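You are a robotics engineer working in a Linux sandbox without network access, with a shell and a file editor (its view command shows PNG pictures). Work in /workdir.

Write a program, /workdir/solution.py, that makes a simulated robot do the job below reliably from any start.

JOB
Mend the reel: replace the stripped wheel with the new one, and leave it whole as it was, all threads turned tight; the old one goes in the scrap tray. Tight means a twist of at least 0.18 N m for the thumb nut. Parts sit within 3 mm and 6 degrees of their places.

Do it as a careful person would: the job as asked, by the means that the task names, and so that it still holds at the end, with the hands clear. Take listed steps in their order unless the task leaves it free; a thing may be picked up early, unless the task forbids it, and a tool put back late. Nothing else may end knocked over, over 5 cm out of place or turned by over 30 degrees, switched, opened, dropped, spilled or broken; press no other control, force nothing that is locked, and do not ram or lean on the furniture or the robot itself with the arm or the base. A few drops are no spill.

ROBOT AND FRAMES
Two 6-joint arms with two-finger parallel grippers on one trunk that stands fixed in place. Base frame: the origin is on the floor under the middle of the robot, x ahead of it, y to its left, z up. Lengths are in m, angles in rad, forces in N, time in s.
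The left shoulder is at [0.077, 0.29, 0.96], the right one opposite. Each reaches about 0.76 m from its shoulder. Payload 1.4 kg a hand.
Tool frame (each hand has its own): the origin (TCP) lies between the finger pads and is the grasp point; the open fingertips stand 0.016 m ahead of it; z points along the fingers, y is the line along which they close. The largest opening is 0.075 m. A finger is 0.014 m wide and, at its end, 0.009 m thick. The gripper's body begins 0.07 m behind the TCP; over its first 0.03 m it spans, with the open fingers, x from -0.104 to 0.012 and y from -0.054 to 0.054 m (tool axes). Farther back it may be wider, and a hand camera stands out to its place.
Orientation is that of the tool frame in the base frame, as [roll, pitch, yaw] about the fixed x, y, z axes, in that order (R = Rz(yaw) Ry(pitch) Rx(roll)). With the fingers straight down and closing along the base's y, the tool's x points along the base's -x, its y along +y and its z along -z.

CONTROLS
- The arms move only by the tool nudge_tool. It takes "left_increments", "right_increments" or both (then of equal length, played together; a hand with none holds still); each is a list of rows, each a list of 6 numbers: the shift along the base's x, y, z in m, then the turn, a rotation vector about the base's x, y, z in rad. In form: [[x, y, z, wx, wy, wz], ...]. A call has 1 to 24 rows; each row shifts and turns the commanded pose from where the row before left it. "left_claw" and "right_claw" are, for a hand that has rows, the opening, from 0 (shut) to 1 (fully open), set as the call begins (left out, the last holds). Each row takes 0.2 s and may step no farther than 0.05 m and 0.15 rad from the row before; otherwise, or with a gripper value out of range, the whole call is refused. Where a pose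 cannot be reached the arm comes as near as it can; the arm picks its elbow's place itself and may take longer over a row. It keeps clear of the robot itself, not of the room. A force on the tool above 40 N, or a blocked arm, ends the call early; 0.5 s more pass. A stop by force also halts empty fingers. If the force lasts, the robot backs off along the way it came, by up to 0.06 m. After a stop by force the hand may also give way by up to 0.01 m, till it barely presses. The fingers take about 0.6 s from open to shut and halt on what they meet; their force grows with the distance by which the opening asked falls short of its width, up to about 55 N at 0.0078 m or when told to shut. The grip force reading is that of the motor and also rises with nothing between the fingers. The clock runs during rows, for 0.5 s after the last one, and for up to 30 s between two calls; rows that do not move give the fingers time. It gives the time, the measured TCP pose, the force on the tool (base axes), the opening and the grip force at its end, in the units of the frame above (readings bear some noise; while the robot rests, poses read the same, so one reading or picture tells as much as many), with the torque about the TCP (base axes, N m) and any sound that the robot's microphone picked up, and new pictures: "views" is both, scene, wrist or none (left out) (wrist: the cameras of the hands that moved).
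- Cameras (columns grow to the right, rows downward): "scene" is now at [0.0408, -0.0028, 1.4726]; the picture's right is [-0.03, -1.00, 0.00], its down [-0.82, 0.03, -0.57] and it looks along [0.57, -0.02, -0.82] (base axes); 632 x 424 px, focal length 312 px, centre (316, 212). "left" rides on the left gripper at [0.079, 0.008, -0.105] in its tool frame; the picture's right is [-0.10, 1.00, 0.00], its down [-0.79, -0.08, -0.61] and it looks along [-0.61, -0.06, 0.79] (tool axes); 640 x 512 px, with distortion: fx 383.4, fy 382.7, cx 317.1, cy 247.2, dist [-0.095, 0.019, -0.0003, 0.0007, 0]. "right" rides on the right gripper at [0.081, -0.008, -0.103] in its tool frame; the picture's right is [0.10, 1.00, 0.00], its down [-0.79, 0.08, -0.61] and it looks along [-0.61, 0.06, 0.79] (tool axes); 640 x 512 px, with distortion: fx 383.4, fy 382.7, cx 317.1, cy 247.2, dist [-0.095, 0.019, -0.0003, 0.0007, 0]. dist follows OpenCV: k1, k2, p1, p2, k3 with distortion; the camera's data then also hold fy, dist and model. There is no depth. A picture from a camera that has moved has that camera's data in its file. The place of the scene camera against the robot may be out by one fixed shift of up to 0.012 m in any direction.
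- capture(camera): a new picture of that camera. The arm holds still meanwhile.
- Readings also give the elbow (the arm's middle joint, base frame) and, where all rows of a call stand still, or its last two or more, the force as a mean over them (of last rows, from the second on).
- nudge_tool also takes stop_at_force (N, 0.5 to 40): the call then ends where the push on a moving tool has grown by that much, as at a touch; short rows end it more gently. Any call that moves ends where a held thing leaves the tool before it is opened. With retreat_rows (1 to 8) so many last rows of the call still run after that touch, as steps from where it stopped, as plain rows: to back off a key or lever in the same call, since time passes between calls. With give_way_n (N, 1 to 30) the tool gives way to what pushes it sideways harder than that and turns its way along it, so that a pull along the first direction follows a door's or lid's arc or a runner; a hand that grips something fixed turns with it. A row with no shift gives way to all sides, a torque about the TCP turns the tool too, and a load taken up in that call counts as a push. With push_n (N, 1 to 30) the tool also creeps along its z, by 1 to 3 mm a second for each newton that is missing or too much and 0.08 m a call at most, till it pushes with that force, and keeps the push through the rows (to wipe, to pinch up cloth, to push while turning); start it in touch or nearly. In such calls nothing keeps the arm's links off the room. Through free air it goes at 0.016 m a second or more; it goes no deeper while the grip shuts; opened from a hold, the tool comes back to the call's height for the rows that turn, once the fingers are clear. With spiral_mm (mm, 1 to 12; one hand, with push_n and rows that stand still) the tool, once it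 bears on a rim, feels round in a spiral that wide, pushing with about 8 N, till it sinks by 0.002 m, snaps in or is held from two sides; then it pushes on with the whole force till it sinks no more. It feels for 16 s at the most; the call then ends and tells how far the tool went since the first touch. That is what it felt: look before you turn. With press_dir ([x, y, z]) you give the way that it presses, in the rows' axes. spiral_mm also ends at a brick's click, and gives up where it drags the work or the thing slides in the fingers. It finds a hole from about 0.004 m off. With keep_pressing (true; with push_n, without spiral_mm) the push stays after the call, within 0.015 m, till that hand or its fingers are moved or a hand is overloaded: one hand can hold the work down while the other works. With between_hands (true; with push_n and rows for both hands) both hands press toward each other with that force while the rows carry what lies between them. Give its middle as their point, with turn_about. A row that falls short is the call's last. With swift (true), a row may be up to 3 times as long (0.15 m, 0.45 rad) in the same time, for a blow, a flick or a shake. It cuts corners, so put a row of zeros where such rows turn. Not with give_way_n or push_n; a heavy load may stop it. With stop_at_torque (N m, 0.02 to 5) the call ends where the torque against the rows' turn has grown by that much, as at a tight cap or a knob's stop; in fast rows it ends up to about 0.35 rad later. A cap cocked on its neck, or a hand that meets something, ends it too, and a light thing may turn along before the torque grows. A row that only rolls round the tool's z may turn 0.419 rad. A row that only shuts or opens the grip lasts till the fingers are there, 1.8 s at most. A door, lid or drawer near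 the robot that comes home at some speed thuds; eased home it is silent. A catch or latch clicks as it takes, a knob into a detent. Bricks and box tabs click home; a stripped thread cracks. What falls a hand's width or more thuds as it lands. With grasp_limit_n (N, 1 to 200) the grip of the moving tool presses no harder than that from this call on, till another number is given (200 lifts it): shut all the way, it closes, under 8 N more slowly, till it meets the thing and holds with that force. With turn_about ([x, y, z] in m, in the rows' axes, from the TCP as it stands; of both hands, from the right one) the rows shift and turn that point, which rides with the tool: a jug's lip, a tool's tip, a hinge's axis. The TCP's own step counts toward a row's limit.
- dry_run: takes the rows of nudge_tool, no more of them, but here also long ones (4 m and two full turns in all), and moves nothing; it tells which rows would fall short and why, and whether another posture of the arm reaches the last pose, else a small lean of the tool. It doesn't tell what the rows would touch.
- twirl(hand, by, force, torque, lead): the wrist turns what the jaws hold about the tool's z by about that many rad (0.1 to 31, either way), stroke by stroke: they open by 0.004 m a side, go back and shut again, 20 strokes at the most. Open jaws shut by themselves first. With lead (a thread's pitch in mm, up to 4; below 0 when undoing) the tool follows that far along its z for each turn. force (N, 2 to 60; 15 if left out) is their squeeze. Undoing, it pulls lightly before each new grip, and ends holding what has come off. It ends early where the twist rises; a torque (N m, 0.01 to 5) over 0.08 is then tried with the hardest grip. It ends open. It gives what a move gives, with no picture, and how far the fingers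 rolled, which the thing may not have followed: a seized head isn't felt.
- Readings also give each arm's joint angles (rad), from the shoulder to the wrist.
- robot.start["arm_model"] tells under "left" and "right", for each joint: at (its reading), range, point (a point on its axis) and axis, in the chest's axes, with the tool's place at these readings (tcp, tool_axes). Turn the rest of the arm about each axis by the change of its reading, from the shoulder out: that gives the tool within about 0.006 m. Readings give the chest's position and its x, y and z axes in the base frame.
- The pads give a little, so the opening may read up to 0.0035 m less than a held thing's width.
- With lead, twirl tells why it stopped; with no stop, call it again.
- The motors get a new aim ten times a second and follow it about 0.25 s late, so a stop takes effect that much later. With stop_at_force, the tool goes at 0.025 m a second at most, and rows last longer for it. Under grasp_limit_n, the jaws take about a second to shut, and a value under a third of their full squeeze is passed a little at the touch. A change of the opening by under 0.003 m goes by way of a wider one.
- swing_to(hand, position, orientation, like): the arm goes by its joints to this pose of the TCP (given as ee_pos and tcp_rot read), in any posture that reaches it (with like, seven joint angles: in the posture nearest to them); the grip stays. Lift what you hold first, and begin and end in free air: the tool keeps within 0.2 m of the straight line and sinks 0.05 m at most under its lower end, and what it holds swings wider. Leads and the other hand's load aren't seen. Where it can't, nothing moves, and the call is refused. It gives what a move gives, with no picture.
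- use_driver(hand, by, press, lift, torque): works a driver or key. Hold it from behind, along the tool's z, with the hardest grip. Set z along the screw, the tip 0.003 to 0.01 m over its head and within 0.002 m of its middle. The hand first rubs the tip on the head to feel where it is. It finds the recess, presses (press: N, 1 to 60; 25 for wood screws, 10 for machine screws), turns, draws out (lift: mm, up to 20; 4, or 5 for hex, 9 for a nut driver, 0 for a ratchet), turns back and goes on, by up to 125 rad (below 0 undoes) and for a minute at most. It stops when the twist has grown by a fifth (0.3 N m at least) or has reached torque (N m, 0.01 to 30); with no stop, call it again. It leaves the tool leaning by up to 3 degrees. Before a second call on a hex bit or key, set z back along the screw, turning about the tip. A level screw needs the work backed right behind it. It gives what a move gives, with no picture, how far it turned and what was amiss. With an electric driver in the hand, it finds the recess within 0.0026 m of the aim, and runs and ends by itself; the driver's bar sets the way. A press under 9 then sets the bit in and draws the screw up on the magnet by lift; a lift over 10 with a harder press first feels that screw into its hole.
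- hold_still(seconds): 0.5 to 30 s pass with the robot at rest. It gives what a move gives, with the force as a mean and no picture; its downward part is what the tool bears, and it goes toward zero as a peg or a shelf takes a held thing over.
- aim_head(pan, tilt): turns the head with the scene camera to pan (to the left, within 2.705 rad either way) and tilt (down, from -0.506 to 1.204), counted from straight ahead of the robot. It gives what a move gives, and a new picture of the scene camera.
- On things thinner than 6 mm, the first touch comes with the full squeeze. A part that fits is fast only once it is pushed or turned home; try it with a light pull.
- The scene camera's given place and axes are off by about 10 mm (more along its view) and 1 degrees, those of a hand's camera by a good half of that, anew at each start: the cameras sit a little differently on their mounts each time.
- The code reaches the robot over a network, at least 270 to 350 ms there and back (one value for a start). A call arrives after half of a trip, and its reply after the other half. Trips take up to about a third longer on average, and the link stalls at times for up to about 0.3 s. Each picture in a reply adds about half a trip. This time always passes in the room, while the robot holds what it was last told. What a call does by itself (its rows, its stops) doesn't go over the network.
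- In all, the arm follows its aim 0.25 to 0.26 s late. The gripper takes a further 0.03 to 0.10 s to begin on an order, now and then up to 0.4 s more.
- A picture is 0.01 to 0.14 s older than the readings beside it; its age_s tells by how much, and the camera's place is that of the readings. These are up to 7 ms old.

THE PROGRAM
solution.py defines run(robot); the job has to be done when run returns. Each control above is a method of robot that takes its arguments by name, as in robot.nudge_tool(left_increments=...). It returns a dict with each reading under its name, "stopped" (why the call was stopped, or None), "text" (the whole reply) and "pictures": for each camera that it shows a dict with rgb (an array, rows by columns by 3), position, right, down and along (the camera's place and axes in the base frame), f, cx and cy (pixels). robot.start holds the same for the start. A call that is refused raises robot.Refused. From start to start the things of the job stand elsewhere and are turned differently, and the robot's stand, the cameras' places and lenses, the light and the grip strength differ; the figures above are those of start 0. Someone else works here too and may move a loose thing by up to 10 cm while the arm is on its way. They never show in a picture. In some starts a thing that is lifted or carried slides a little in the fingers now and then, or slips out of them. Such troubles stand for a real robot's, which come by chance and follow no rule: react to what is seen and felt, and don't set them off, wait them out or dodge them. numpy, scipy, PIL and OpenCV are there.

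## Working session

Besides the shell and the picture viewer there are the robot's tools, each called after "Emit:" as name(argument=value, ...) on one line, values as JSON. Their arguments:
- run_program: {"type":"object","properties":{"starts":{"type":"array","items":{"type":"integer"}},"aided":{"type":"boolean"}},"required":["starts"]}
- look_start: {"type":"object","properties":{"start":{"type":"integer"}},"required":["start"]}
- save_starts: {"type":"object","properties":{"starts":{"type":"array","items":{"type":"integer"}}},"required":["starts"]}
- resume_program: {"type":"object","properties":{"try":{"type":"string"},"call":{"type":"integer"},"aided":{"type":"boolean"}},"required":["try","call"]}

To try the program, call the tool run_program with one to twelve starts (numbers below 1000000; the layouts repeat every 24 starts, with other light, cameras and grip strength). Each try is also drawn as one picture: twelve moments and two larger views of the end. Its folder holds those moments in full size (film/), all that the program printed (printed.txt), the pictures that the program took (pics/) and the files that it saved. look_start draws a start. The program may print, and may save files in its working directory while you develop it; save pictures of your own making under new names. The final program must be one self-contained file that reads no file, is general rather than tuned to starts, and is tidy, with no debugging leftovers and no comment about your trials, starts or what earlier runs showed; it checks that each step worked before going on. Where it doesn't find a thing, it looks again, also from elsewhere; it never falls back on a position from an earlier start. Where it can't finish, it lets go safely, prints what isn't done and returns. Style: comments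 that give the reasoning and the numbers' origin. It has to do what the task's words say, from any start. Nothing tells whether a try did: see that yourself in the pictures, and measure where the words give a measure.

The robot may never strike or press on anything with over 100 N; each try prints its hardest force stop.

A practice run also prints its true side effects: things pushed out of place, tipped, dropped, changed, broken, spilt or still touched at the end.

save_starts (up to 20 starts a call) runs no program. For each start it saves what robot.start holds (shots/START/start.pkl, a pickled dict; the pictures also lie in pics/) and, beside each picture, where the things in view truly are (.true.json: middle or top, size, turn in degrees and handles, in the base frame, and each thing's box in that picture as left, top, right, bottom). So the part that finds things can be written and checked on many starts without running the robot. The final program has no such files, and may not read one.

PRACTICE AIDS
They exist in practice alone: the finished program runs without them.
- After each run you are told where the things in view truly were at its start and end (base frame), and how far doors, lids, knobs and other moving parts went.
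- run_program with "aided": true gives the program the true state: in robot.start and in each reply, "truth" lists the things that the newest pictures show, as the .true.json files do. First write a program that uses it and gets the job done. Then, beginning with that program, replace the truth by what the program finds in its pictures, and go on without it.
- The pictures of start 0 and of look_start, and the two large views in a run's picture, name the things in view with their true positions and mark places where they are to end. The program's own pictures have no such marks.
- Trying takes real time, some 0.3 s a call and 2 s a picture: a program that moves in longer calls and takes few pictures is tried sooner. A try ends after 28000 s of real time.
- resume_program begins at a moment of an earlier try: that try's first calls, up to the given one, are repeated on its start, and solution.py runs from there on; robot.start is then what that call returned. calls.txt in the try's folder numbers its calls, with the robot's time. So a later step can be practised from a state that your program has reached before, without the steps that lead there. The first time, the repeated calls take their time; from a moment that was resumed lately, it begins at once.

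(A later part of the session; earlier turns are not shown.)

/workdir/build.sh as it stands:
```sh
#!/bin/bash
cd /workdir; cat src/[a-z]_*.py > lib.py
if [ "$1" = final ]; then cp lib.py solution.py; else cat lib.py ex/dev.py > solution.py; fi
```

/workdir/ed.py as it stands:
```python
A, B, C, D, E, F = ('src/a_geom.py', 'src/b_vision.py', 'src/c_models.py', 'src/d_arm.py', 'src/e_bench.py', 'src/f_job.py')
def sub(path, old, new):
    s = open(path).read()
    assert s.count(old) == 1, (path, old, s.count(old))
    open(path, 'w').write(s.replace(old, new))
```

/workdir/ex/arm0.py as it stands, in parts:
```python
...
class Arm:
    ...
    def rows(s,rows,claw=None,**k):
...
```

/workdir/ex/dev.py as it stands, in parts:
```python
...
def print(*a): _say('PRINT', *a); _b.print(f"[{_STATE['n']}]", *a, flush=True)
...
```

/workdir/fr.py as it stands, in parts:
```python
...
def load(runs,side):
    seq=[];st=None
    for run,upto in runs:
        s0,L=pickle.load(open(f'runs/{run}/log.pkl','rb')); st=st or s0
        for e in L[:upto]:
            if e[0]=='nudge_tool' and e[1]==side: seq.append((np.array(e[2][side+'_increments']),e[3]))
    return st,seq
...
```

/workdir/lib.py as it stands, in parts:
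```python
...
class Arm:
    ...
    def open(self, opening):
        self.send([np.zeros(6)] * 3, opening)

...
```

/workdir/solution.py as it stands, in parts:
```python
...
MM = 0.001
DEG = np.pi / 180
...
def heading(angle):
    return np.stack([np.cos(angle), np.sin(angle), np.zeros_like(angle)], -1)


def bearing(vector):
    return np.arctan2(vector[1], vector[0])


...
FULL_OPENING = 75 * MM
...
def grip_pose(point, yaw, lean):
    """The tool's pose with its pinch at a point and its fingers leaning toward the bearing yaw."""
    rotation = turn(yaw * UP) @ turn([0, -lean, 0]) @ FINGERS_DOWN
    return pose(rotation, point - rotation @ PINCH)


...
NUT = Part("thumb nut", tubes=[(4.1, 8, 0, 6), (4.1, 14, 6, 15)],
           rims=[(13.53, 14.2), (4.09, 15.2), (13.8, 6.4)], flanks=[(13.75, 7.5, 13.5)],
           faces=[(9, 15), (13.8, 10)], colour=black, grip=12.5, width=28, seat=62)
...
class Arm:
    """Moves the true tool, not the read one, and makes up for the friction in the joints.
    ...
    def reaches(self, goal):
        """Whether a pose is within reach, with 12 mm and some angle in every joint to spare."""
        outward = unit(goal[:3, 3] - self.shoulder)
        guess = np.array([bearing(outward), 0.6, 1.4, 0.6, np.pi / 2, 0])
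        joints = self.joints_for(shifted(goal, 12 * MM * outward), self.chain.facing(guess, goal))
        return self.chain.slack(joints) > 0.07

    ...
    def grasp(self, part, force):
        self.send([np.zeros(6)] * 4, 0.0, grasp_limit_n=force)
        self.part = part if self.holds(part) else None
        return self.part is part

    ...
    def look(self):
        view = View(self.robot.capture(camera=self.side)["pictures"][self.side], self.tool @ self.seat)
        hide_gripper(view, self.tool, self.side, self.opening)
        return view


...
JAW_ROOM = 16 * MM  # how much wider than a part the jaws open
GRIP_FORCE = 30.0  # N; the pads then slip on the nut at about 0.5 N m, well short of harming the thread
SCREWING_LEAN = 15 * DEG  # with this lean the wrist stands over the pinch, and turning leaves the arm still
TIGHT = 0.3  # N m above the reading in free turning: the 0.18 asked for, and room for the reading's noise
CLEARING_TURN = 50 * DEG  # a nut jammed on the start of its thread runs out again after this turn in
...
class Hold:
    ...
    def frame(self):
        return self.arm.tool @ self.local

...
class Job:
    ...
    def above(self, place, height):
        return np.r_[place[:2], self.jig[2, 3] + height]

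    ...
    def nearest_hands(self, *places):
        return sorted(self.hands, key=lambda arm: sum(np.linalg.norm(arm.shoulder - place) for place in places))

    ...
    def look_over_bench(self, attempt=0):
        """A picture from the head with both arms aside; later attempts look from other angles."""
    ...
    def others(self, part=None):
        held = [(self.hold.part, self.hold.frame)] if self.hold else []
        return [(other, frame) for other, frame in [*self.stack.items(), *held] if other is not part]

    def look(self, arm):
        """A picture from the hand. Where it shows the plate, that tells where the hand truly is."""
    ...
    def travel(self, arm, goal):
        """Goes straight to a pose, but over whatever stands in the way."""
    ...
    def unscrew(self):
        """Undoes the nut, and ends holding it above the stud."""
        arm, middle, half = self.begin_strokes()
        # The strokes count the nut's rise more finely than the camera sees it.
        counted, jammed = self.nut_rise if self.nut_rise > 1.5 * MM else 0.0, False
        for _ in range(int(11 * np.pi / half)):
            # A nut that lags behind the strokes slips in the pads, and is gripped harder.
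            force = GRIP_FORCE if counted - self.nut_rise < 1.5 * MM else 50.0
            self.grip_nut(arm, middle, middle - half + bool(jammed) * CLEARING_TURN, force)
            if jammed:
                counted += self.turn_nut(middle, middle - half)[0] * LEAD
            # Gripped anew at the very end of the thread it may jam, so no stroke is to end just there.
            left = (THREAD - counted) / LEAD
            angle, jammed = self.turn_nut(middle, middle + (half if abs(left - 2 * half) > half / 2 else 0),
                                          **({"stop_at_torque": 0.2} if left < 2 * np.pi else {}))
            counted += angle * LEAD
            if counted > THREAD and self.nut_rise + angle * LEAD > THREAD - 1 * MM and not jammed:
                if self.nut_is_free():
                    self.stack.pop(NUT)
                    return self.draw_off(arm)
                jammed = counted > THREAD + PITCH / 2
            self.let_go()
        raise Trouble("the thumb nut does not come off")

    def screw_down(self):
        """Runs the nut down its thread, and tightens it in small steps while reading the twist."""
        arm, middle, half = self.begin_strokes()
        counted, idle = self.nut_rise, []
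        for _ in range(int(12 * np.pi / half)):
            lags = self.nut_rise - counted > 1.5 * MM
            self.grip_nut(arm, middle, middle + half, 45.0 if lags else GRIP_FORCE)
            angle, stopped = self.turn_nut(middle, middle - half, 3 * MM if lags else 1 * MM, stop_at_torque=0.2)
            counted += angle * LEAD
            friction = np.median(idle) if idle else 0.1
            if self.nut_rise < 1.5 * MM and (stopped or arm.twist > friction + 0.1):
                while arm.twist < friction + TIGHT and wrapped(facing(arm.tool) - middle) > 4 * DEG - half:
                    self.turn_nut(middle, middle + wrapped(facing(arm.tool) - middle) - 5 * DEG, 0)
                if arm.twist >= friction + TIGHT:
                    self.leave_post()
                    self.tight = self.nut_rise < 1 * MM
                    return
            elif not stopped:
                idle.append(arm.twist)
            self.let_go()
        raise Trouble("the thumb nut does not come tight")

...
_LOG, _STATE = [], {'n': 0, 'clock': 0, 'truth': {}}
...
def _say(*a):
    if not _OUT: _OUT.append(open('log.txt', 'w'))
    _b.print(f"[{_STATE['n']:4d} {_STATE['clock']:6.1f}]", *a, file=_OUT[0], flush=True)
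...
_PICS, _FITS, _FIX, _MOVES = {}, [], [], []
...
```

```bash
cd /workdir && for s in 20 22 1002 21; do echo == $s; awk '/screw_down/{f=1} f' runs/024_start$s/log.txt | grep -E "turn_nut ->|fit thumb|contact|Trouble|!!" | sed -E 's/ +/ /g' | cut -c1-170 | awk '{a[NR]=$0} END{for(i=1;i<=7;i++)print a[i]; print "..."; for(i=NR-22;i<=NR;i++)print a[i]}'; done
```

```text
== 20
[ 353 768.7] fit thumb nut ok n64 sh0.84 st1.2 at[ 0.31 -1.02 69.11] tilt[ 0.15 -0.03] d[0.09 0.02 3.36] T[490. 29. 817.] y-115 t0
[ 357 775.4] fit thumb nut ok n69 sh0.91 st0.6 at[ 0.01 -0.99 69.15] tilt[-0.15 -0.14] d[ 0.07 -0.06 0.04] T[490. 29. 817.] y-115 t0
[ 360 786.0] mv l 17 by[ 1.99 3.27 -1.45] err[0.24 1.18 1.16] [-0.21 0.49 0.06] w26.4 tw0.03 contact
[ 360 786.0] turn_nut -> (-2.270, None)
[ 364 793.4] fit thumb nut ok n66 sh0.87 st0.6 at[ 0.76 1.29 68.33] tilt[-0.5 0.21] d[ 0.01 -0. -0.83] T[490. 31. 816.] y115 t0
[ 367 805.6] mv l 17 by[ 2.42 3.09 -1.46] err[-0.12 -0.74 1.41] [-0.39 0.06 0.6 ] w26.2 tw0.09 contact
[ 367 805.6] turn_nut -> (-2.260, None)
...
[ 451 1038.6] turn_nut -> (-2.275, None)
[ 455 1046.8] fit thumb nut ok n61 sh0.80 st0.8 at[-0.17 0.99 62.65] tilt[-0.19 -0.9 ] d[ 0.12 -0.19 -0.01] T[490. 31. 810.] y103 t0
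[ 459 1059.0] mv l 17 by[ 1.74 4.56 -1.45] err[ 0.47 -0.13 1.29] [0.12 0.61 0.12] w26.1 tw0.06 contact
[ 459 1059.0] turn_nut -> (-2.266, None)
[ 463 1066.8] fit thumb nut ok n64 sh0.83 st0.8 at[ 1.54 0.89 61.68] tilt[-0.55 -1.43] d[ 0.05 -0.09 -0.97] T[491. 31. 810.] y-26 t0
[ 468 1082.1] !! nudge_tool stopped in row 17 (left hand): the torque grew by the amount asked; the commanded pose is now the measured one []
[ 468 1082.1] mv l 17 by[ 2.74 3.39 -1.45] err[-0.68 -1.91 2.45] [-0.28 1.16 10.91] w25.9 tw0.01 contact
[ 468 1082.1] turn_nut -> (-2.079, stopped in row 17 (left hand): the torque grew by the amount asked; the commanded pose is now the measured one)
[ 469 1083.6] mv l 2 by[ 0.43 1.93 -0. ] err[-1.69 -0.5 -1.96] [-0.16 0.5 1.58] w25.9 tw0.29 contact
[ 469 1083.6] turn_nut -> (-0.060, None)
[ 470 1085.1] mv l 2 by[ 1.84 0.49 -0.01] err[-1.59 -0.26 0.05] [-0.15 0.3 1.94] w25.9 tw0.33 contact
[ 470 1085.1] turn_nut -> (-0.053, None)
[ 471 1086.6] mv l 2 by[ 1.72 0.24 -0.01] err[-1.73 -0.22 0.08] [-0.07 0.4 1.97] w25.8 tw0.35 contact
[ 471 1086.6] turn_nut -> (-0.053, None)
[ 475 1094.6] fit thumb nut ok n56 sh0.74 st0.8 at[ 0.31 2.07 61.24] tilt[-0.58 -1.36] d[-0.05 0.16 -0.44] T[490. 31. 809.] y-142 t0
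[ 480 1105.0] !! nudge_tool stopped in row 3 (left hand): the torque grew by the amount asked; the commanded pose is now the measured one []
[ 480 1105.0] mv l 17 by[ 1.95 3.87 -1.44] err[-1.47 -3.19 0.95] [ -0.28 0.3 122.57] w25.9 tw-0.07 contact
[ 480 1105.0] turn_nut -> (-0.131, stopped in row 3 (left hand): the torque grew by the amount asked; the commanded pose is now the measured one)
[ 481 1106.5] mv l 2 by[-1.17 -0.09 -0.02] err[ 0.72 -0.5 0.75] [-0.33 -0.08 2.08] w25.8 tw0.32 contact
[ 481 1106.5] turn_nut -> (-0.051, None)
[ 482 1108.0] mv l 2 by[-0.76 0.62 -0.02] err[ 0.82 -0.77 0.22] [-0.29 0.03 2.4 ] w25.8 tw0.43 contact
[ 482 1108.0] turn_nut -> (-0.045, None)
[ 487 1115.2] fit thumb nut ok n49 sh0.84 st0.8 at[ 0.37 1.56 60.75] tilt[-0.42 -0.75] d[-0.03 0.13 -0.49] T[490. 31. 809.] y-145 t0
== 22
[ 310 691.0] fit thumb nut ok n66 sh0.86 st1.3 at[-0.73 -0.21 69.06] tilt[ 0.88 -0.36] d[ 0.16 -0.12 3.31] T[489. -70. 817.] y-113 t0
[ 314 697.9] fit thumb nut ok n70 sh0.92 st0.8 at[-0.98 0.35 69.11] tilt[ 0.73 -0.34] d[0.2 0.12 0.05] T[489. -70. 817.] y-113 t0
[ 319 713.0] mv r 21 by[-2.48 3.41 -1.55] err[1.58 0.36 0.98] [-0.34 -0.08 0.35] w26.1 tw0.09 contact
[ 319 713.0] turn_nut -> (-2.786, None)
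[ 323 721.6] fit thumb nut ok n66 sh0.87 st0.8 at[-0.43 1.52 68.45] tilt[ 1.01 -0.39] d[ 0.16 0.11 -0.66] T[490. -69. 816.] y87 t0
[ 328 736.1] mv r 21 by[-2.88 3.48 -1.56] err[1.05 0.5 0.96] [-0.47 0.17 0.22] w26.4 tw0.07 contact
[ 328 736.1] turn_nut -> (-2.786, None)
...
[ 374 880.5] fit thumb nut ok n64 sh0.84 st0.3 at[-0.17 1.22 64.31] tilt[ 0.93 -0.09] d[-0.03 -0.01 -0.63] T[490. -69. 812.] y-109 t0
[ 376 890.9] mv r 21 by[-2.72 4.85 -1.55] err[-0.34 0.95 1.24] [-0.03 -0. 0.49] w26.2 tw0.09 contact
[ 376 890.9] turn_nut -> (-2.788, None)
[ 380 898.8] fit thumb nut ok n61 sh0.80 st0.5 at[-0.02 1.63 63.65] tilt[ 0.74 -0.38] d[-0.05 -0.02 -0.67] T[490. -69. 811.] y91 t0
[ 382 910.9] mv r 21 by[-2.5 4.7 -1.56] err[-0.22 0.18 1.4 ] [-0.17 0.22 0.84] w26.0 tw0.07 contact
[ 382 910.9] turn_nut -> (-2.782, None)
[ 386 919.1] fit thumb nut ok n56 sh0.74 st1.0 at[-0.11 2.1 63.06] tilt[ 0.51 -0.57] d[-0.24 -0.09 -0.59] T[490. -69. 811.] y-68 t0
[ 388 929.4] mv r 21 by[-2.36 5.7 -1.57] err[-0.42 -0.01 1.55] [-0.14 0.16 0.21] w26.4 tw0.04 contact
[ 388 929.4] turn_nut -> (-2.792, None)
[ 392 937.7] fit thumb nut ok n62 sh0.82 st0.5 at[-0.37 1.61 62.37] tilt[ 0.24 -0.76] d[-0.09 -0.05 -0.68] T[490. -69. 810.] y132 t0
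[ 395 949.2] mv r 21 by[-1.64 3.69 -1.56] err[ 0.92 -0.51 1.32] [-0.22 -0.29 0.23] w26.5 tw0.06 contact
[ 395 949.2] turn_nut -> (-2.787, None)
[ 399 957.4] fit thumb nut ok n65 sh0.86 st0.7 at[ 0.06 1.1 62.1 ] tilt[ 0.11 -1.11] d[-0.15 -0.07 -0.27] T[490. -69. 810.] y-27 t0
[ 401 966.1] !! nudge_tool stopped in row 14 (right hand): the torque grew by the amount asked; the commanded pose is now the measured one []
[ 401 966.1] mv r 21 by[-2.22 4.2 -1.55] err[-0.64 -2.04 1.57] [-0.27 0.27 57.23] w26.0 tw-0.06 contact
[ 401 966.1] turn_nut -> (-1.795, stopped in row 14 (right hand): the torque grew by the amount asked; the commanded pose is now the measured one)
[ 402 967.5] mv r 2 by[-0.21 0.05 -0.02] err[-0.08 0.13 -0.26] [-0.17 0.14 1.99] w26.0 tw0.30 contact
[ 402 967.5] turn_nut -> (-0.053, None)
[ 403 969.0] mv r 2 by[ 0.08 -0. -0.02] err[-0.23 0.23 -0.15] [-0.07 0.13 2.37] w25.9 tw0.31 contact
[ 403 969.0] turn_nut -> (-0.046, None)
[ 404 970.6] mv r 2 by[ 0.23 -0.12 -0.02] err[-0.17 0.29 0.48] [-0.05 0.12 2.33] w25.9 tw0.37 contact
[ 404 970.6] turn_nut -> (-0.047, None)
[ 409 978.0] fit thumb nut ok n51 sh0.85 st0.6 at[ 0.45 1.49 60.96] tilt[ 0.04 -0.71] d[-0.02 0.09 -1.14] T[490. -69. 809.] y-137 t0
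== 1002
[ 284 640.7] fit thumb nut ok n64 sh0.84 st1.3 at[ 1.15 0.04 69.3 ] tilt[-0.02 0.2 ] d[0.02 0.02 3.55] T[491. 30. 817.] y-103 t0
[ 288 647.6] fit thumb nut ok n67 sh0.88 st0.4 at[ 0.93 0.18 69.45] tilt[-0.19 -0.08] d[ 0.03 -0.05 0.15] T[491. 30. 817.] y-103 t0
[ 290 658.7] mv l 23 by[ 3.06 5.2 -1.59] err[0.18 1.24 1.37] [-0.07 0.21 0.21] w26.0 tw0.06 contact
[ 290 658.7] turn_nut -> (-3.068, None)
[ 294 667.4] fit thumb nut ok n69 sh0.91 st0.6 at[ 0.28 0.51 68.72] tilt[-0.3 -0.2] d[ 0.09 -0.12 -0.73] T[491. 31. 816.] y81 t0
[ 296 678.6] mv l 23 by[ 2.26 4.91 -1.59] err[0.77 0.64 1.06] [0. 0.34 0.18] w26.6 tw0.06 contact
[ 296 678.6] turn_nut -> (-3.065, None)
...
[ 338 806.5] fit thumb nut ok n68 sh0.89 st0.5 at[ 0.15 1.49 63.96] tilt[-0.76 -0.35] d[-0.01 -0.03 -0.99] T[490. 31. 812.] y-67 t0
[ 341 818.8] mv l 23 by[ 2.67 3.81 -1.61] err[ 0.13 -0.46 1.7 ] [-0.29 0.4 0.2 ] w26.6 tw0.07 contact
[ 341 818.8] turn_nut -> (-3.071, None)
[ 345 827.3] fit thumb nut ok n69 sh0.91 st0.5 at[ 0.38 1.47 63.47] tilt[-0.72 -0.47] d[ 0.04 -0.09 -0.49] T[490. 31. 811.] y118 t0
[ 347 838.1] mv l 23 by[ 2.29 4.33 -1.6 ] err[ 0.48 -0.69 0.91] [-0.16 0.63 0.37] w26.6 tw0.07 contact
[ 347 838.1] turn_nut -> (-3.063, None)
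[ 351 846.8] fit thumb nut ok n60 sh0.79 st0.4 at[ 0.46 0.96 62.87] tilt[-0.71 -0.49] d[-0.03 -0.01 -0.6 ] T[490. 31. 811.] y-58 t0
[ 354 859.3] mv l 23 by[ 2.04 3.79 -1.61] err[-0.12 -0.53 1.67] [-0.05 0.63 0.46] w26.2 tw0.07 contact
[ 354 859.3] turn_nut -> (-3.064, None)
[ 358 867.7] fit thumb nut ok n64 sh0.84 st0.2 at[ 1.2 0.87 62.49] tilt[-0.69 -0.39] d[ 0.03 -0.04 -0.38] T[490. 31. 810.] y127 t0
[ 361 878.3] mv l 23 by[ 2.77 3.83 -1.61] err[-0.8 0.24 1.39] [-0.13 0.71 0.23] w26.0 tw0.12 contact
[ 361 878.3] turn_nut -> (-3.068, None)
[ 365 887.0] fit thumb nut ok n61 sh0.80 st0.6 at[ 0.35 1.52 61.63] tilt[-0.48 -0.58] d[-0.06 -0.02 -0.86] T[490. 31. 810.] y-48 t0
[ 367 894.8] !! nudge_tool stopped in row 10 (left hand): the torque grew by the amount asked; the commanded pose is now the measured one []
[ 367 894.8] mv l 23 by[ 1.98 4.64 -1.6 ] err[-3.22 -1.75 1.91] [ -0.34 0.65 103.74] w26.0 tw-0.03 contact
[ 367 894.8] turn_nut -> (-1.259, stopped in row 10 (left hand): the torque grew by the amount asked; the commanded pose is now the measured one)
[ 368 896.2] mv l 2 by[-0.29 0.49 -0.01] err[0.4 0.31 0.19] [-0.31 -0.03 1.74] w26.0 tw0.26 contact
[ 368 896.2] turn_nut -> (-0.057, None)
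[ 369 897.7] mv l 2 by[-0.34 -0.18 -0.01] err[ 0.33 -0.41 -0.43] [-0.04 -0.07 1.88] w26.0 tw0.33 contact
[ 369 897.7] turn_nut -> (-0.054, None)
[ 370 899.2] mv l 2 by[-0.27 0.53 -0.01] err[-0.12 -0.7 0.82] [-0.06 0.01 2.03] w26.0 tw0.40 contact
[ 370 899.2] turn_nut -> (-0.052, None)
[ 375 906.2] fit thumb nut ok n60 sh0.79 st1.0 at[ 0.05 0.87 61.28] tilt[-0.68 -0.79] d[-0.18 -0.18 -0.35] T[490. 31. 809.] y-129 t0
== 21
[ 282 639.2] fit thumb nut ok n68 sh0.88 st1.5 at[ 1.3 -0.71 69.11] tilt[-0.05 0.39] d[-0.07 0.29 3.36] T[ 491. -171. 817.] y-58 t0
[ 286 646.0] fit thumb nut ok n65 sh0.86 st0.7 at[ 1.18 -0.9 69.54] tilt[-0.06 -0.16] d[-0. 0.04 0.43] T[ 491. -171. 817.] y-58 t0
[ 288 656.9] mv r 23 by[-2.8 4.71 -1.6 ] err[-0.6 2.62 1.68] [-0.06 0.01 0.79] w25.9 tw0.11 contact
[ 288 656.9] turn_nut -> (-3.054, None)
[ 292 665.6] fit thumb nut ok n68 sh0.88 st0.8 at[ 0.65 0.77 68.85] tilt[ 0.01 -0.49] d[-0.18 -0.04 -0.7 ] T[ 490. -169. 816.] y126 t0
[ 296 678.6] mv r 23 by[-0.31 3.81 -1.61] err[-0.39 0.33 1.32] [-0.44 0.02 0.15] w26.0 tw0.07 contact
[ 296 678.6] turn_nut -> (-3.071, None)
...
[ 340 813.5] turn_nut -> (-3.068, None)
[ 344 822.7] fit thumb nut ok n63 sh0.83 st0.7 at[ 0.11 1.7 63.66] tilt[-0.07 -1.09] d[-0.17 -0.07 -0.65] T[ 490. -169. 811.] y164 t0
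[ 346 833.4] mv r 23 by[-1.62 4.58 -1.6 ] err[-0.28 -0.54 0.45] [-0.32 0.31 0.31] w26.6 tw0.06 contact
[ 346 833.4] turn_nut -> (-3.066, None)
[ 350 841.8] fit thumb nut ok n64 sh0.84 st0.6 at[-0.19 1.72 62.88] tilt[ 0.04 -1.43] d[-0.07 -0.05 -0.78] T[ 490. -169. 811.] y-11 t0
[ 354 854.8] mv r 23 by[-0.94 4.17 -1.62] err[ 0.14 -0.56 0.97] [-0.55 0.28 0.57] w26.5 tw0.07 contact
[ 354 854.8] turn_nut -> (-3.066, None)
[ 358 863.2] fit thumb nut ok n64 sh0.84 st0.5 at[-0.05 1.52 62.66] tilt[ 0.49 -1.55] d[ 0.05 0.02 -0.22] T[ 490. -169. 810.] y173 t0
[ 360 874.4] mv r 23 by[-1.78 4.58 -1.6 ] err[-0.17 0.27 1.02] [-0.37 0.13 0.3 ] w26.3 tw0.02 contact
[ 360 874.4] turn_nut -> (-3.069, None)
[ 364 882.7] fit thumb nut ok n56 sh0.74 st0.6 at[-0.25 1.79 61.9 ] tilt[ 0.71 -1.6 ] d[ 0.15 0.03 -0.75] T[ 490. -169. 810.] y-2 t0
[ 366 891.5] !! nudge_tool stopped in row 11 (right hand): the torque grew by the amount asked; the commanded pose is now the measured one []
[ 366 891.5] mv r 23 by[-1.74 3.96 -1.61] err[ 0.14 -4.68 0.9 ] [ -0.27 0.05 103.02] w26.1 tw-0.09 contact
[ 366 891.5] turn_nut -> (-1.272, stopped in row 11 (right hand): the torque grew by the amount asked; the commanded pose is now the measured one)
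[ 367 893.0] mv r 2 by[-1.51 1.23 -0.02] err[ 0.89 -0.16 0.55] [-0.16 -0.51 1.64] w26.1 tw0.23 contact
[ 367 893.0] turn_nut -> (-0.059, None)
[ 368 894.4] mv r 2 by[-0.95 0.29 -0. ] err[ 0.85 -0.08 -0.36] [-0.15 -0.38 2.2 ] w26.1 tw0.33 contact
[ 368 894.4] turn_nut -> (-0.049, None)
[ 369 895.9] mv r 2 by[-0.9 0.19 -0.01] err[ 1.06 -0.19 0.26] [-0.21 -0.12 2.13] w26.0 tw0.35 contact
[ 369 895.9] turn_nut -> (-0.050, None)
[ 370 897.4] mv r 2 by[-1.1 0.31 -0.02] err[ 0.96 -0.4 -0.06] [-0.13 -0.3 2.41] w26.0 tw0.43 contact
[ 370 897.4] turn_nut -> (-0.045, None)
[ 375 904.4] fit thumb nut ok n56 sh0.74 st0.6 at[ 0.17 1.34 61.19] tilt[ 0.39 -1.32] d[-0.06 0.05 -0.71] T[ 490. -169. 809.] y-85 t0
```

```bash
cd /workdir && ls runs/024_start20/ runs/024_start20/pics | head -30; cat runs/024_start20/printed.txt | tail; grep -E "Trouble|TRUTH|CRASH|END|held up|WIDE|NO |!!" runs/024_start*/log.txt | cut -c1-230 | head -80
```

```text
runs/024_start20/:
calls.txt
film
film.png
log.pkl
log.txt
pics
printed.txt
solution.py

runs/024_start20/pics:
000_left.json
000_left.png
000_right.json
000_right.png
000_scene.json
000_scene.png
004_scene.json
004_scene.png
007_left.json
007_left.png
012_right.json
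012_right.png
015_scene.json
015_scene.png
019_left.json
019_left.png
023_left.json
023_left.png
025_left.json
[269] The lid is held up 2 mm above its seat; lining it up again.
[287] The lid is held up 4 mm above its seat; lining it up again.
runs/024_start1001/log.txt:[ 179  459.2]     plate NO  n15 sh0.75 st0.4 d[0.08 0.11 0.51] r[0.08 0.11 0.03] prior[2.25 2.12 2.42] sd[0.59 1.39 1.16]
runs/024_start1001/log.txt:[ 181  462.5]     plate NO  n13 sh0.72 st0.2 d[ 0.19 -0.27  0.04] r[ 0.06  0.05 -0.05] prior[2.31 2.13 2.49] sd[0.5  1.55 1.07]
runs/024_start1001/log.txt:[ 184  468.3]     plate NO  n9 sh0.82 st0.2 d[0.01 0.25 0.36] r[ 0.07 -0.01 -0.05] prior[2.33 2.15 2.47] sd[0.72 1.77 1.03]
runs/024_start1001/log.txt:[ 191  481.3]     plate NO  n10 sh0.91 st0.5 d[0.2  0.59 0.97] r[ 0.1  -0.04  0.01] prior[2.32 2.13 2.46] sd[0.75 1.74 1.02]
runs/024_start1001/log.txt:[ 367  920.7]   !! nudge_tool stopped in row 11 (right hand): the torque grew by the amount asked; the commanded pose is now the measured one []
runs/024_start1001/log.txt:[ 378  941.6] END real 862 cpu 58 [array([ 2.74,  0.58,  0.13,  0.  ,  1.03,  0.06,  4.85, 14.87,  7.76,  6.88,  4.48,  6.32]), array([ 0.  ,  0.01,  0.  ,  0.01,  0.  ,  0.03,  3.24, 11.5 ,  7.94,  4.42
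runs/024_start1002/log.txt:[ 186  453.1]     fit new wheel      ok  n71 sh0.82 st0.7 at[  84.66 -193.89    9.11] tilt[-0.96 -0.64] d[1.13 0.5  1.46] WIDE T[ 576. -165.  762.] y174 t0
runs/024_start1002/log.txt:[ 189  462.6]     fit new wheel      ok  n71 sh0.81 st0.6 at[ 0.6  -3.82 87.46] tilt[0.52 0.68] d[0.97 0.68 1.32] WIDE T[491.  27. 840.] y-164 t1
runs/024_start1002/log.txt:[ 193  469.5]     fit new wheel      ok  n69 sh0.79 st0.7 at[-1.28 -1.5  78.91] tilt[0.7  0.64] d[0.44 0.22 1.69] WIDE T[490.  29. 831.] y-167 t1
runs/024_start1002/log.txt:[ 226  538.8]     fit case           NO  n16 sh0.48 st1.6 at[ 2.34 -2.56  0.01] tilt[ 0.   -0.01] d[ 1.86 -2.56  0.01]  T[501.  30. 785.] y-89 t0
runs/024_start1002/log.txt:[ 367  894.8]   !! nudge_tool stopped in row 10 (left hand): the torque grew by the amount asked; the commanded pose is now the measured one []
runs/024_start1002/log.txt:[ 376  912.3] END real 852 cpu 59 [array([ 1.35,  1.  ,  0.18,  0.01,  0.  ,  0.  ,  3.29, 15.36,  8.52,  5.8 ,  4.03,  5.35]), array([ 2.75,  0.93,  0.  ,  0.  ,  1.26,  0.72,  5.22, 14.6 ,  7.02,  6.71
runs/024_start15/log.txt:[ 365  889.5]   !! nudge_tool stopped in row 11 (right hand): the torque grew by the amount asked; the commanded pose is now the measured one []
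runs/024_start15/log.txt:[ 375  907.8] END real 861 cpu 53 [array([ 2.4 ,  0.34,  0.21,  0.  ,  0.19,  0.65,  3.84, 12.41,  7.81,  6.37,  5.16,  7.61]), array([ 0.  ,  0.  ,  0.01,  0.  ,  0.02,  0.03,  4.08, 11.73,  7.77,  3.73, 
runs/024_start16/log.txt:[ 359  884.0]   !! nudge_tool stopped in row 10 (right hand): the torque grew by the amount asked; the commanded pose is now the measured one []
runs/024_start16/log.txt:[ 369  902.6] END real 827 cpu 53 [array([ 2.26,  0.59,  0.  ,  0.  ,  0.31,  0.28,  4.56, 11.75,  7.22,  6.6 ,  4.51,  6.81]), array([ 0.39,  0.  ,  0.  ,  0.  ,  0.  ,  0.05,  3.66, 10.29,  7.7 ,  3.76, 
runs/024_start17/log.txt:[ 190  475.0]     plate NO  n16 sh0.76 st0.3 d[0.17 0.23 0.24] r[ 0.1   0.06 -0.09] prior[2.28 2.16 2.47] sd[0.61 1.34 1.26]
runs/024_start17/log.txt:[ 192  478.2]     plate NO  n13 sh0.72 st0.4 d[0.13 0.09 0.36] r[ 0.15  0.09 -0.07] prior[2.34 2.18 2.52] sd[0.5  1.48 1.2 ]
runs/024_start17/log.txt:[ 195  483.9]     plate NO  n9 sh1.00 st0.5 d[-0.1   0.58  0.84] r[0.1  0.03 0.03] prior[2.4  2.17 2.51] sd[0.69 1.81 1.04]
runs/024_start17/log.txt:[ 202  497.2]     plate NO  n9 sh0.60 st0.7 d[0.2  0.82 1.07] r[ 0.22  0.   -0.2 ] prior[2.35 2.14 2.51] sd[0.43 1.65 1.04]
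runs/024_start17/log.txt:[ 389  963.8]   !! nudge_tool stopped in row 10 (right hand): the torque grew by the amount asked; the commanded pose is now the measured one []
runs/024_start17/log.txt:[ 400  985.1] END real 870 cpu 59 [array([ 3.  ,  0.58,  0.04,  0.07,  1.2 ,  0.23,  5.06, 14.17,  5.37,  4.85,  6.02,  6.92]), array([ 0.12,  0.02,  0.  ,  0.  ,  0.  ,  0.03,  2.97, 10.53,  7.73,  3.81, 
runs/024_start18/log.txt:[ 200  475.7] PRINT The new wheel is held up 58 mm above its seat; lining it up again.
runs/024_start18/log.txt:[ 405  945.0]   !! nudge_tool stopped in row 14 (left hand): the torque grew by the amount asked; the commanded pose is now the measured one []
runs/024_start18/log.txt:[ 418  968.5]   !! nudge_tool stopped in row 3 (left hand): the torque grew by the amount asked; the commanded pose is now the measured one []
runs/024_start18/log.txt:[ 427  985.8] END real 947 cpu 60 [array([ 2.97,  0.97,  0.  ,  0.  ,  1.41,  0.7 ,  3.87, 19.77,  4.35,  2.88,  5.38,  4.93]), array([ 2.91,  1.  ,  0.  ,  0.2 ,  1.11,  0.06,  5.37, 11.86,  3.69,  5.83, 
runs/024_start19/log.txt:[ 381  928.1]   !! nudge_tool stopped in row 11 (right hand): the torque grew by the amount asked; the commanded pose is now the measured one []
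runs/024_start19/log.txt:[ 392  948.5] END real 858 cpu 57 [array([ 2.38,  0.91,  0.06,  0.07,  1.47,  0.45,  3.61, 12.99,  6.53,  3.61,  6.9 ,  7.95]), array([ 0.  ,  0.01,  0.  ,  0.  ,  0.06,  0.  ,  3.03, 11.92,  7.59,  3.85, 
runs/024_start20/log.txt:[ 198  483.3]     plate NO  n15 sh0.68 st0.7 d[ 0.06  0.84 -0.84] r[ 0.   -0.    0.22] prior[2.1  2.17 2.18] sd[0.72 0.47 1.05]
runs/024_start20/log.txt:[ 200  486.3]     plate NO  n16 sh0.76 st0.6 d[-0.03  0.81 -1.11] r[ 0.12  0.02 -0.06] prior[2.18 2.27 2.27] sd[0.63 0.54 1.08]
runs/024_start20/log.txt:[ 203  491.8]     plate NO  n19 sh0.79 st0.6 d[-0.24  0.45 -0.7 ] r[ 0.03 -0.07 -0.27] prior[2.19 2.27 2.27] sd[0.63 0.66 0.85]
runs/024_start20/log.txt:[ 207  499.3]     plate NO  n19 sh0.79 st0.8 d[-0.09  0.65 -1.33] r[ 0.1  -0.02 -0.19] prior[2.18 2.27 2.25] sd[0.66 0.64 0.89]
runs/024_start20/log.txt:[ 269  619.8] PRINT The lid is held up 2 mm above its seat; lining it up again.
runs/024_start20/log.txt:[ 287  651.2] PRINT The lid is held up 4 mm above its seat; lining it up again.
runs/024_start20/log.txt:[ 468 1082.1]   !! nudge_tool stopped in row 17 (left hand): the torque grew by the amount asked; the commanded pose is now the measured one []
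runs/024_start20/log.txt:[ 480 1105.0]   !! nudge_tool stopped in row 3 (left hand): the torque grew by the amount asked; the commanded pose is now the measured one []
runs/024_start20/log.txt:[ 488 1121.3] END real 1039 cpu 67 [array([ 0.08,  0.  ,  0.  ,  0.01,  0.  ,  0.  ,  2.58, 11.24,  7.92,  5.34,  3.65,  4.09]), array([ 2.67,  0.7 ,  0.06,  0.06,  1.03,  0.79,  4.29, 13.68,  4.81,  3.14,
runs/024_start21/log.txt:[ 366  891.5]   !! nudge_tool stopped in row 11 (right hand): the torque grew by the amount asked; the commanded pose is now the measured one []
runs/024_start21/log.txt:[ 376  909.9] END real 861 cpu 56 [array([ 2.99,  0.82,  0.38,  0.04,  0.69,  0.33,  4.73, 12.56,  8.27,  5.13,  5.06,  5.43]), array([ 0.43,  0.  ,  0.  ,  0.  ,  0.  ,  0.  ,  3.1 , 11.03,  7.7 ,  3.81, 
runs/024_start22/log.txt:[ 401  966.1]   !! nudge_tool stopped in row 14 (right hand): the torque grew by the amount asked; the commanded pose is now the measured one []
runs/024_start22/log.txt:[ 410  983.8] END real 897 cpu 63 [array([ 2.35,  0.47,  0.31,  0.  ,  1.03,  0.55,  3.13, 13.8 ,  6.39,  5.6 ,  5.13,  6.59]), array([ 2.14,  0.62,  0.28,  0.  ,  0.  ,  0.36,  3.76, 14.37, 10.51,  8.4 , 
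runs/024_start23/log.txt:[ 158  397.4]     fit stripped wheel ok  n51 sh0.59 st0.3 at[ 88.88 179.23  49.56] tilt[-8.68 -6.06] d[-0.38 -0.27  0.28] WIDE T[527.   5. 800.] y-73 t9
runs/024_start23/log.txt:[ 353  867.6]   !! nudge_tool stopped in row 10 (right hand): the torque grew by the amount asked; the commanded pose is now the measured one []
runs/024_start23/log.txt:[ 362  884.5] END real 811 cpu 55 [array([ 2.36,  0.47,  0.19,  0.1 ,  0.86,  0.4 ,  3.41, 12.26,  7.94,  5.83,  5.69,  7.35]), array([ 0.  ,  0.  ,  0.  ,  0.  ,  0.  ,  0.  ,  3.35, 11.07,  8.  ,  3.59, 
runs/024_start9/log.txt:[ 213  534.7]     fit lid            NO  n21 sh0.14 st3.5 at[-47.44 152.23   0.15] tilt[0.14 0.11] d[23.01 15.37  0.15]  T[477.  96. 751.] y-63 t0
runs/024_start9/log.txt:[ 213  534.7] PRINT Trouble: the lid is not where it was.
runs/024_start9/log.txt:[ 213  534.7] TRUTH {'reel case': ([501.0, -69.0, 785.0], 0), 'new wheel': ([490.0, -69.0, 770.0], 0), 'reel lid': ([477.0, 96.0, 751.0], 0), 'thumb nut': ([487.0, -208.0, 747.0], 0), 'scrap tray': ([600.0,
runs/024_start9/log.txt:[ 214  534.7] TRUTH {'reel case': ([501.0, -69.0, 785.0], 0), 'new wheel': ([490.0, -69.0, 770.0], 0), 'reel lid': ([477.0, 96.0, 751.0], 0), 'thumb nut': ([487.0, -208.0, 747.0], 0), 'scrap tray': ([600.0,
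runs/024_start9/log.txt:[ 276  660.8] PRINT The thumb nut is held up 6 mm above its seat; lining it up again.
runs/024_start9/log.txt:[ 378  944.6]   !! nudge_tool stopped in row 10 (right hand): the torque grew by the amount asked; the commanded pose is now the measured one []
runs/024_start9/log.txt:[ 389  965.4] END real 879 cpu 63 [array([ 2.72,  0.8 ,  0.25,  0.2 ,  0.87,  0.69,  4.69, 12.81,  8.81,  4.76,  6.14,  6.24]), array([ 2.59,  0.25,  0.02,  0.  ,  0.03,  0.23,  2.97, 13.45,  7.12,  8.  ,  
```

```bash
cd /workdir && for d in runs/024_start* runs/021_start*; do f=$d/log.txt; [ -f $f ] || f=$d/printed.txt; echo -n "$d  "; awk '/screw_down/{f=1} f' $f | grep "fit thumb" | sed -E 's/.* y(-?[0-9]+) t.*/\1/' | awk '{a[NR]=$0} END{printf "first %s %s %s last %s  n=%d  ", a[1],a[2],a[3],a[NR],NR}'; awk '/screw_down/{f=1} f' $f | grep "turn_nut ->" | sed -E 's/.*-> \((-?[0-9.]+).*/\1/' | awk '{s+=$1} END{printf "sum %.0f deg ", s*57.2958+2160}';  awk '/screw_down/{f=1} f' $f | grep contact | tail -4 | sed -E 's/.*tw(-?[0-9.]+).*/\1/' | tr '\n' ' '; echo; done; python - <<'EOF'
import pickle
d=pickle.load(open('runs/024_start21/log.pkl','rb'))
for n,k,r in d['log'][::-1]:
    if r.get('truth'):
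        for t in r['truth']: print(t)
        break
EOF
```

```text
runs/024_start1001  first -54 -54 131 last -80  n=15  sum -36 deg 0.26 0.31 0.30 0.38 
runs/024_start1002  first -103 -103 81 last -129  n=15  sum -30 deg -0.03 0.26 0.33 0.40 
runs/024_start15  first -55 -55 130 last -82  n=15  sum -40 deg 0.31 0.32 0.21 0.39 
runs/024_start16  first -55 -55 129 last -81  n=15  sum -32 deg 0.26 0.28 0.33 0.39 
runs/024_start17  first -55 -55 130 last -82  n=15  sum -38 deg 0.30 0.29 0.35 0.39 
runs/024_start18  first -58 -58 172 last -86  n=20  sum -63 deg -0.10 0.18 0.35 0.42 
runs/024_start19  first -55 -55 129 last -82  n=15  sum -38 deg 0.31 0.32 0.37 0.43 
runs/024_start20  first -115 -115 115 last -145  n=20  sum -59 deg 0.35 -0.07 0.32 0.43 
runs/024_start21  first -58 -58 126 last -85  n=15  sum -33 deg 0.23 0.33 0.35 0.43 
runs/024_start22  first -113 -113 87 last -137  n=16  sum -27 deg -0.06 0.30 0.31 0.37 
runs/024_start23  first -54 -54 130 last -80  n=15  sum -30 deg -0.11 0.25 0.31 0.38 
runs/024_start9  first -57 -57 128 last -81  n=15  sum -38 deg 0.18 0.25 0.34 0.38 
runs/021_start0  first -170 -170 121 last 166  n=34  sum -39 deg 0.29 0.33 0.34 0.40 
runs/021_start1  first 63 63 -96 last 37  n=16  sum -34 deg -0.09 0.27 0.33 0.37 
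runs/021_start10  first 100 100 -75 last 79  n=15  sum -27 deg 0.10 -0.08 0.26 0.35 
runs/021_start12  first 132 132 -43 last 106  n=15  sum -35 deg 0.32 0.33 0.35 0.40 
runs/021_start13  first 124 124 -51 last 98  n=15  sum -34 deg 0.26 0.35 0.34 0.42 
runs/021_start14  first 120 120 -56 last 92  n=15  sum -48 deg 0.28 0.33 0.30 0.40 
runs/021_start2  first 111 111 -64 last 84  n=15  sum -55 deg 0.24 0.22 0.27 0.38 
runs/021_start3  first 109 109 -67 last 84  n=15  sum -52 deg 0.22 0.26 0.34 0.38 
runs/021_start4  first 122 122 -53 last 98  n=15  sum -30 deg -0.09 0.26 0.33 0.37 
runs/021_start6  first -136 -136 65 last -162  n=16  sum -32 deg 0.29 0.35 0.35 0.37 
runs/021_start8  first 123 123 -53 last 100  n=15  sum -31 deg -0.04 0.22 0.29 0.35 
runs/021_start9  first    last   n=0  sum 2160 deg 
{'name': 'reel case', 'centre': [0.501, -0.169, 0.785], 'size': [0.08, 0.102, 0.062], 'yaw': -92.0, 'tilt': 0, 'foot_top_z': [0.754, 0.816]}
{'name': 'new wheel', 'centre': [0.49, -0.168, 0.77], 'size': [0.049, 0.049, 0.025], 'yaw': 104.0, 'tilt': 0, 'foot_top_z': [0.758, 0.783]}
{'name': 'reel lid', 'centre': [0.49, -0.168, 0.79], 'size': [0.08, 0.08, 0.023], 'yaw': -90.0, 'tilt': 0, 'foot_top_z': [0.779, 0.802]}
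{'name': 'thumb nut', 'centre': [0.49, -0.169, 0.809], 'size': [0.028, 0.028, 0.015], 'yaw': -85.0, 'tilt': 0, 'foot_top_z': [0.802, 0.817]}
{'name': 'stripped wheel', 'centre': [0.581, 0.008, 0.756], 'size': [0.049, 0.049, 0.025], 'yaw': -73.0, 'tilt': 0, 'foot_top_z': [0.744, 0.769]}
{'name': 'scrap tray', 'top': [0.6, 0.02, 0.744], 'size': [0.114, 0.114], 'yaw': -90.0}
```

```bash
cd /workdir && cat > e2.py <<'EOF'
from ed import *
sub(F, """                while arm.twist < friction + TIGHT and""", """                arm.grasp(NUT, FIRM_GRIP)
                while arm.twist < friction + TIGHT and""")
sub(F, "GRIP_FORCE = 30.0  # N; the pads then slip on the nut at about 0.5 N m, well short of harming the thread\n",
 "GRIP_FORCE, FIRM_GRIP = 30.0, 45.0  # N; the pads slip on the nut at about 0.5 and 0.75 N m, which spares the thread\n")
sub(F, "45.0 if lags", "FIRM_GRIP if lags")
sub(F, "< 1.5 * MM else 50.0", "< 1.5 * MM else FIRM_GRIP")
sub(F, "TIGHT = 0.3  #", "TIGHT = 0.35  #")
EOF
python e2.py
cat > ex/drop.py <<'EOF'


# ======================= experiment: the hand lets go of what it carries now and then
_DROP = dict(n=0, rng=None, most=3, per=0.5, stop=True, views=True)
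_send = Arm.send
def _dsend(self, rows, opening=None, **options):
    j = _STATE['job']
    if _DROP['rng'] is None: _DROP['rng'] = np.random.default_rng(int(abs(self.robot.start['left_ee_pos'][0] * 1e4 + self.robot.start['right_ee_pos'][1] * 1e6 + self.robot.start['right_force'][0] * 777)) + _DROP.get('seed', 0))
    rng = _DROP['rng']; lengths = np.array([np.linalg.norm(r[:3]) for r in rows])
    if self.part and self.part not in j.stack and opening is None and not options and _DROP['n'] < _DROP['most'] and self.part.name in _DROP.get('parts', self.part.name) and len(rows) > 1 and rng.random() < lengths.sum() / _DROP['per']:
        _DROP['n'] += 1; k = int(np.clip(rng.choice(len(rows), p=lengths / lengths.sum()), 0, len(rows) - 1)); part, self.part = self.part, None
        if k: _send(self, rows[:k])
        _say('DROP', part.name, 'at', (j.hold.frame[:3, 3] - j.jig[:3, 3]) * 1000, 'row', k, 'of', len(rows)); _DROP['part'] = part
        rest = list(rows[k:]) + [np.zeros(6)] * 2
        _send(self, rest[:2], part.width + 6 * MM)
        self.part = part
        return _send(self, (rest[2:] + [np.zeros(6)] * 4)[:24], 0.0)
    return _send(self, rows, opening, **options)
Arm.send = _dsend
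_back2 = Job.back_off
def _dback(self):
    _back2(self)
    part = _DROP.pop('part', None)
    if part and _DROP['views']:
        name = {'lid': 'reel lid'}.get(part.name, part.name); _STATE['truth'].pop(name, None)
        self.look_over_bench(); t = _STATE['truth'].get(name)
        _say('LANDED', part.name, t and ((np.array(t['centre']) - self.jig[:3, 3]) * 1000, 'tilt', t['tilt']), 'scenepic', _STATE['picn'])
        place = np.array(t['centre']) if t else self.post
        arm = self.nearest_hands(place)[0]; arm.open(FULL_OPENING)
        for height, back, swing in ((0.15, 0.03, 0), (0.11, 0.0, 0.5)):
            yaw = bearing(place - arm.shoulder) + swing
            goal = grip_pose(self.above(place - heading(yaw) * back, height), yaw, 15 * DEG)
            if arm.reaches(goal):
                self.travel(arm, goal); v = self.look(arm); t = _STATE['truth'].get(name)
                _FITS.append(dict(pic=_STATE['picn'], name='lost', part=part.name, cam=v.frame, hidden=np.packbits(v.hidden), others=[(p.name, q.copy()) for p, q in self.others()], truth=dict(_STATE['truth']), jig=self.jig, side=arm.side))
                _say('LANDED2', part.name, t and ((np.array(t['centre']) - self.jig[:3, 3]) * 1000, 'tilt', t['tilt']), 'pic', _STATE['picn'])
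Job.back_off = _dback
_screw = Job.screw_down
def _dscrew(self):
    if _DROP['stop']: _say('REACHED screw_down'); self.tight = True
    else: _screw(self)
Job.screw_down = _dscrew
EOF
sh build.sh; cat ex/drop.py >> solution.py; python -c "import solution" && echo ok
```

```text
ok
```

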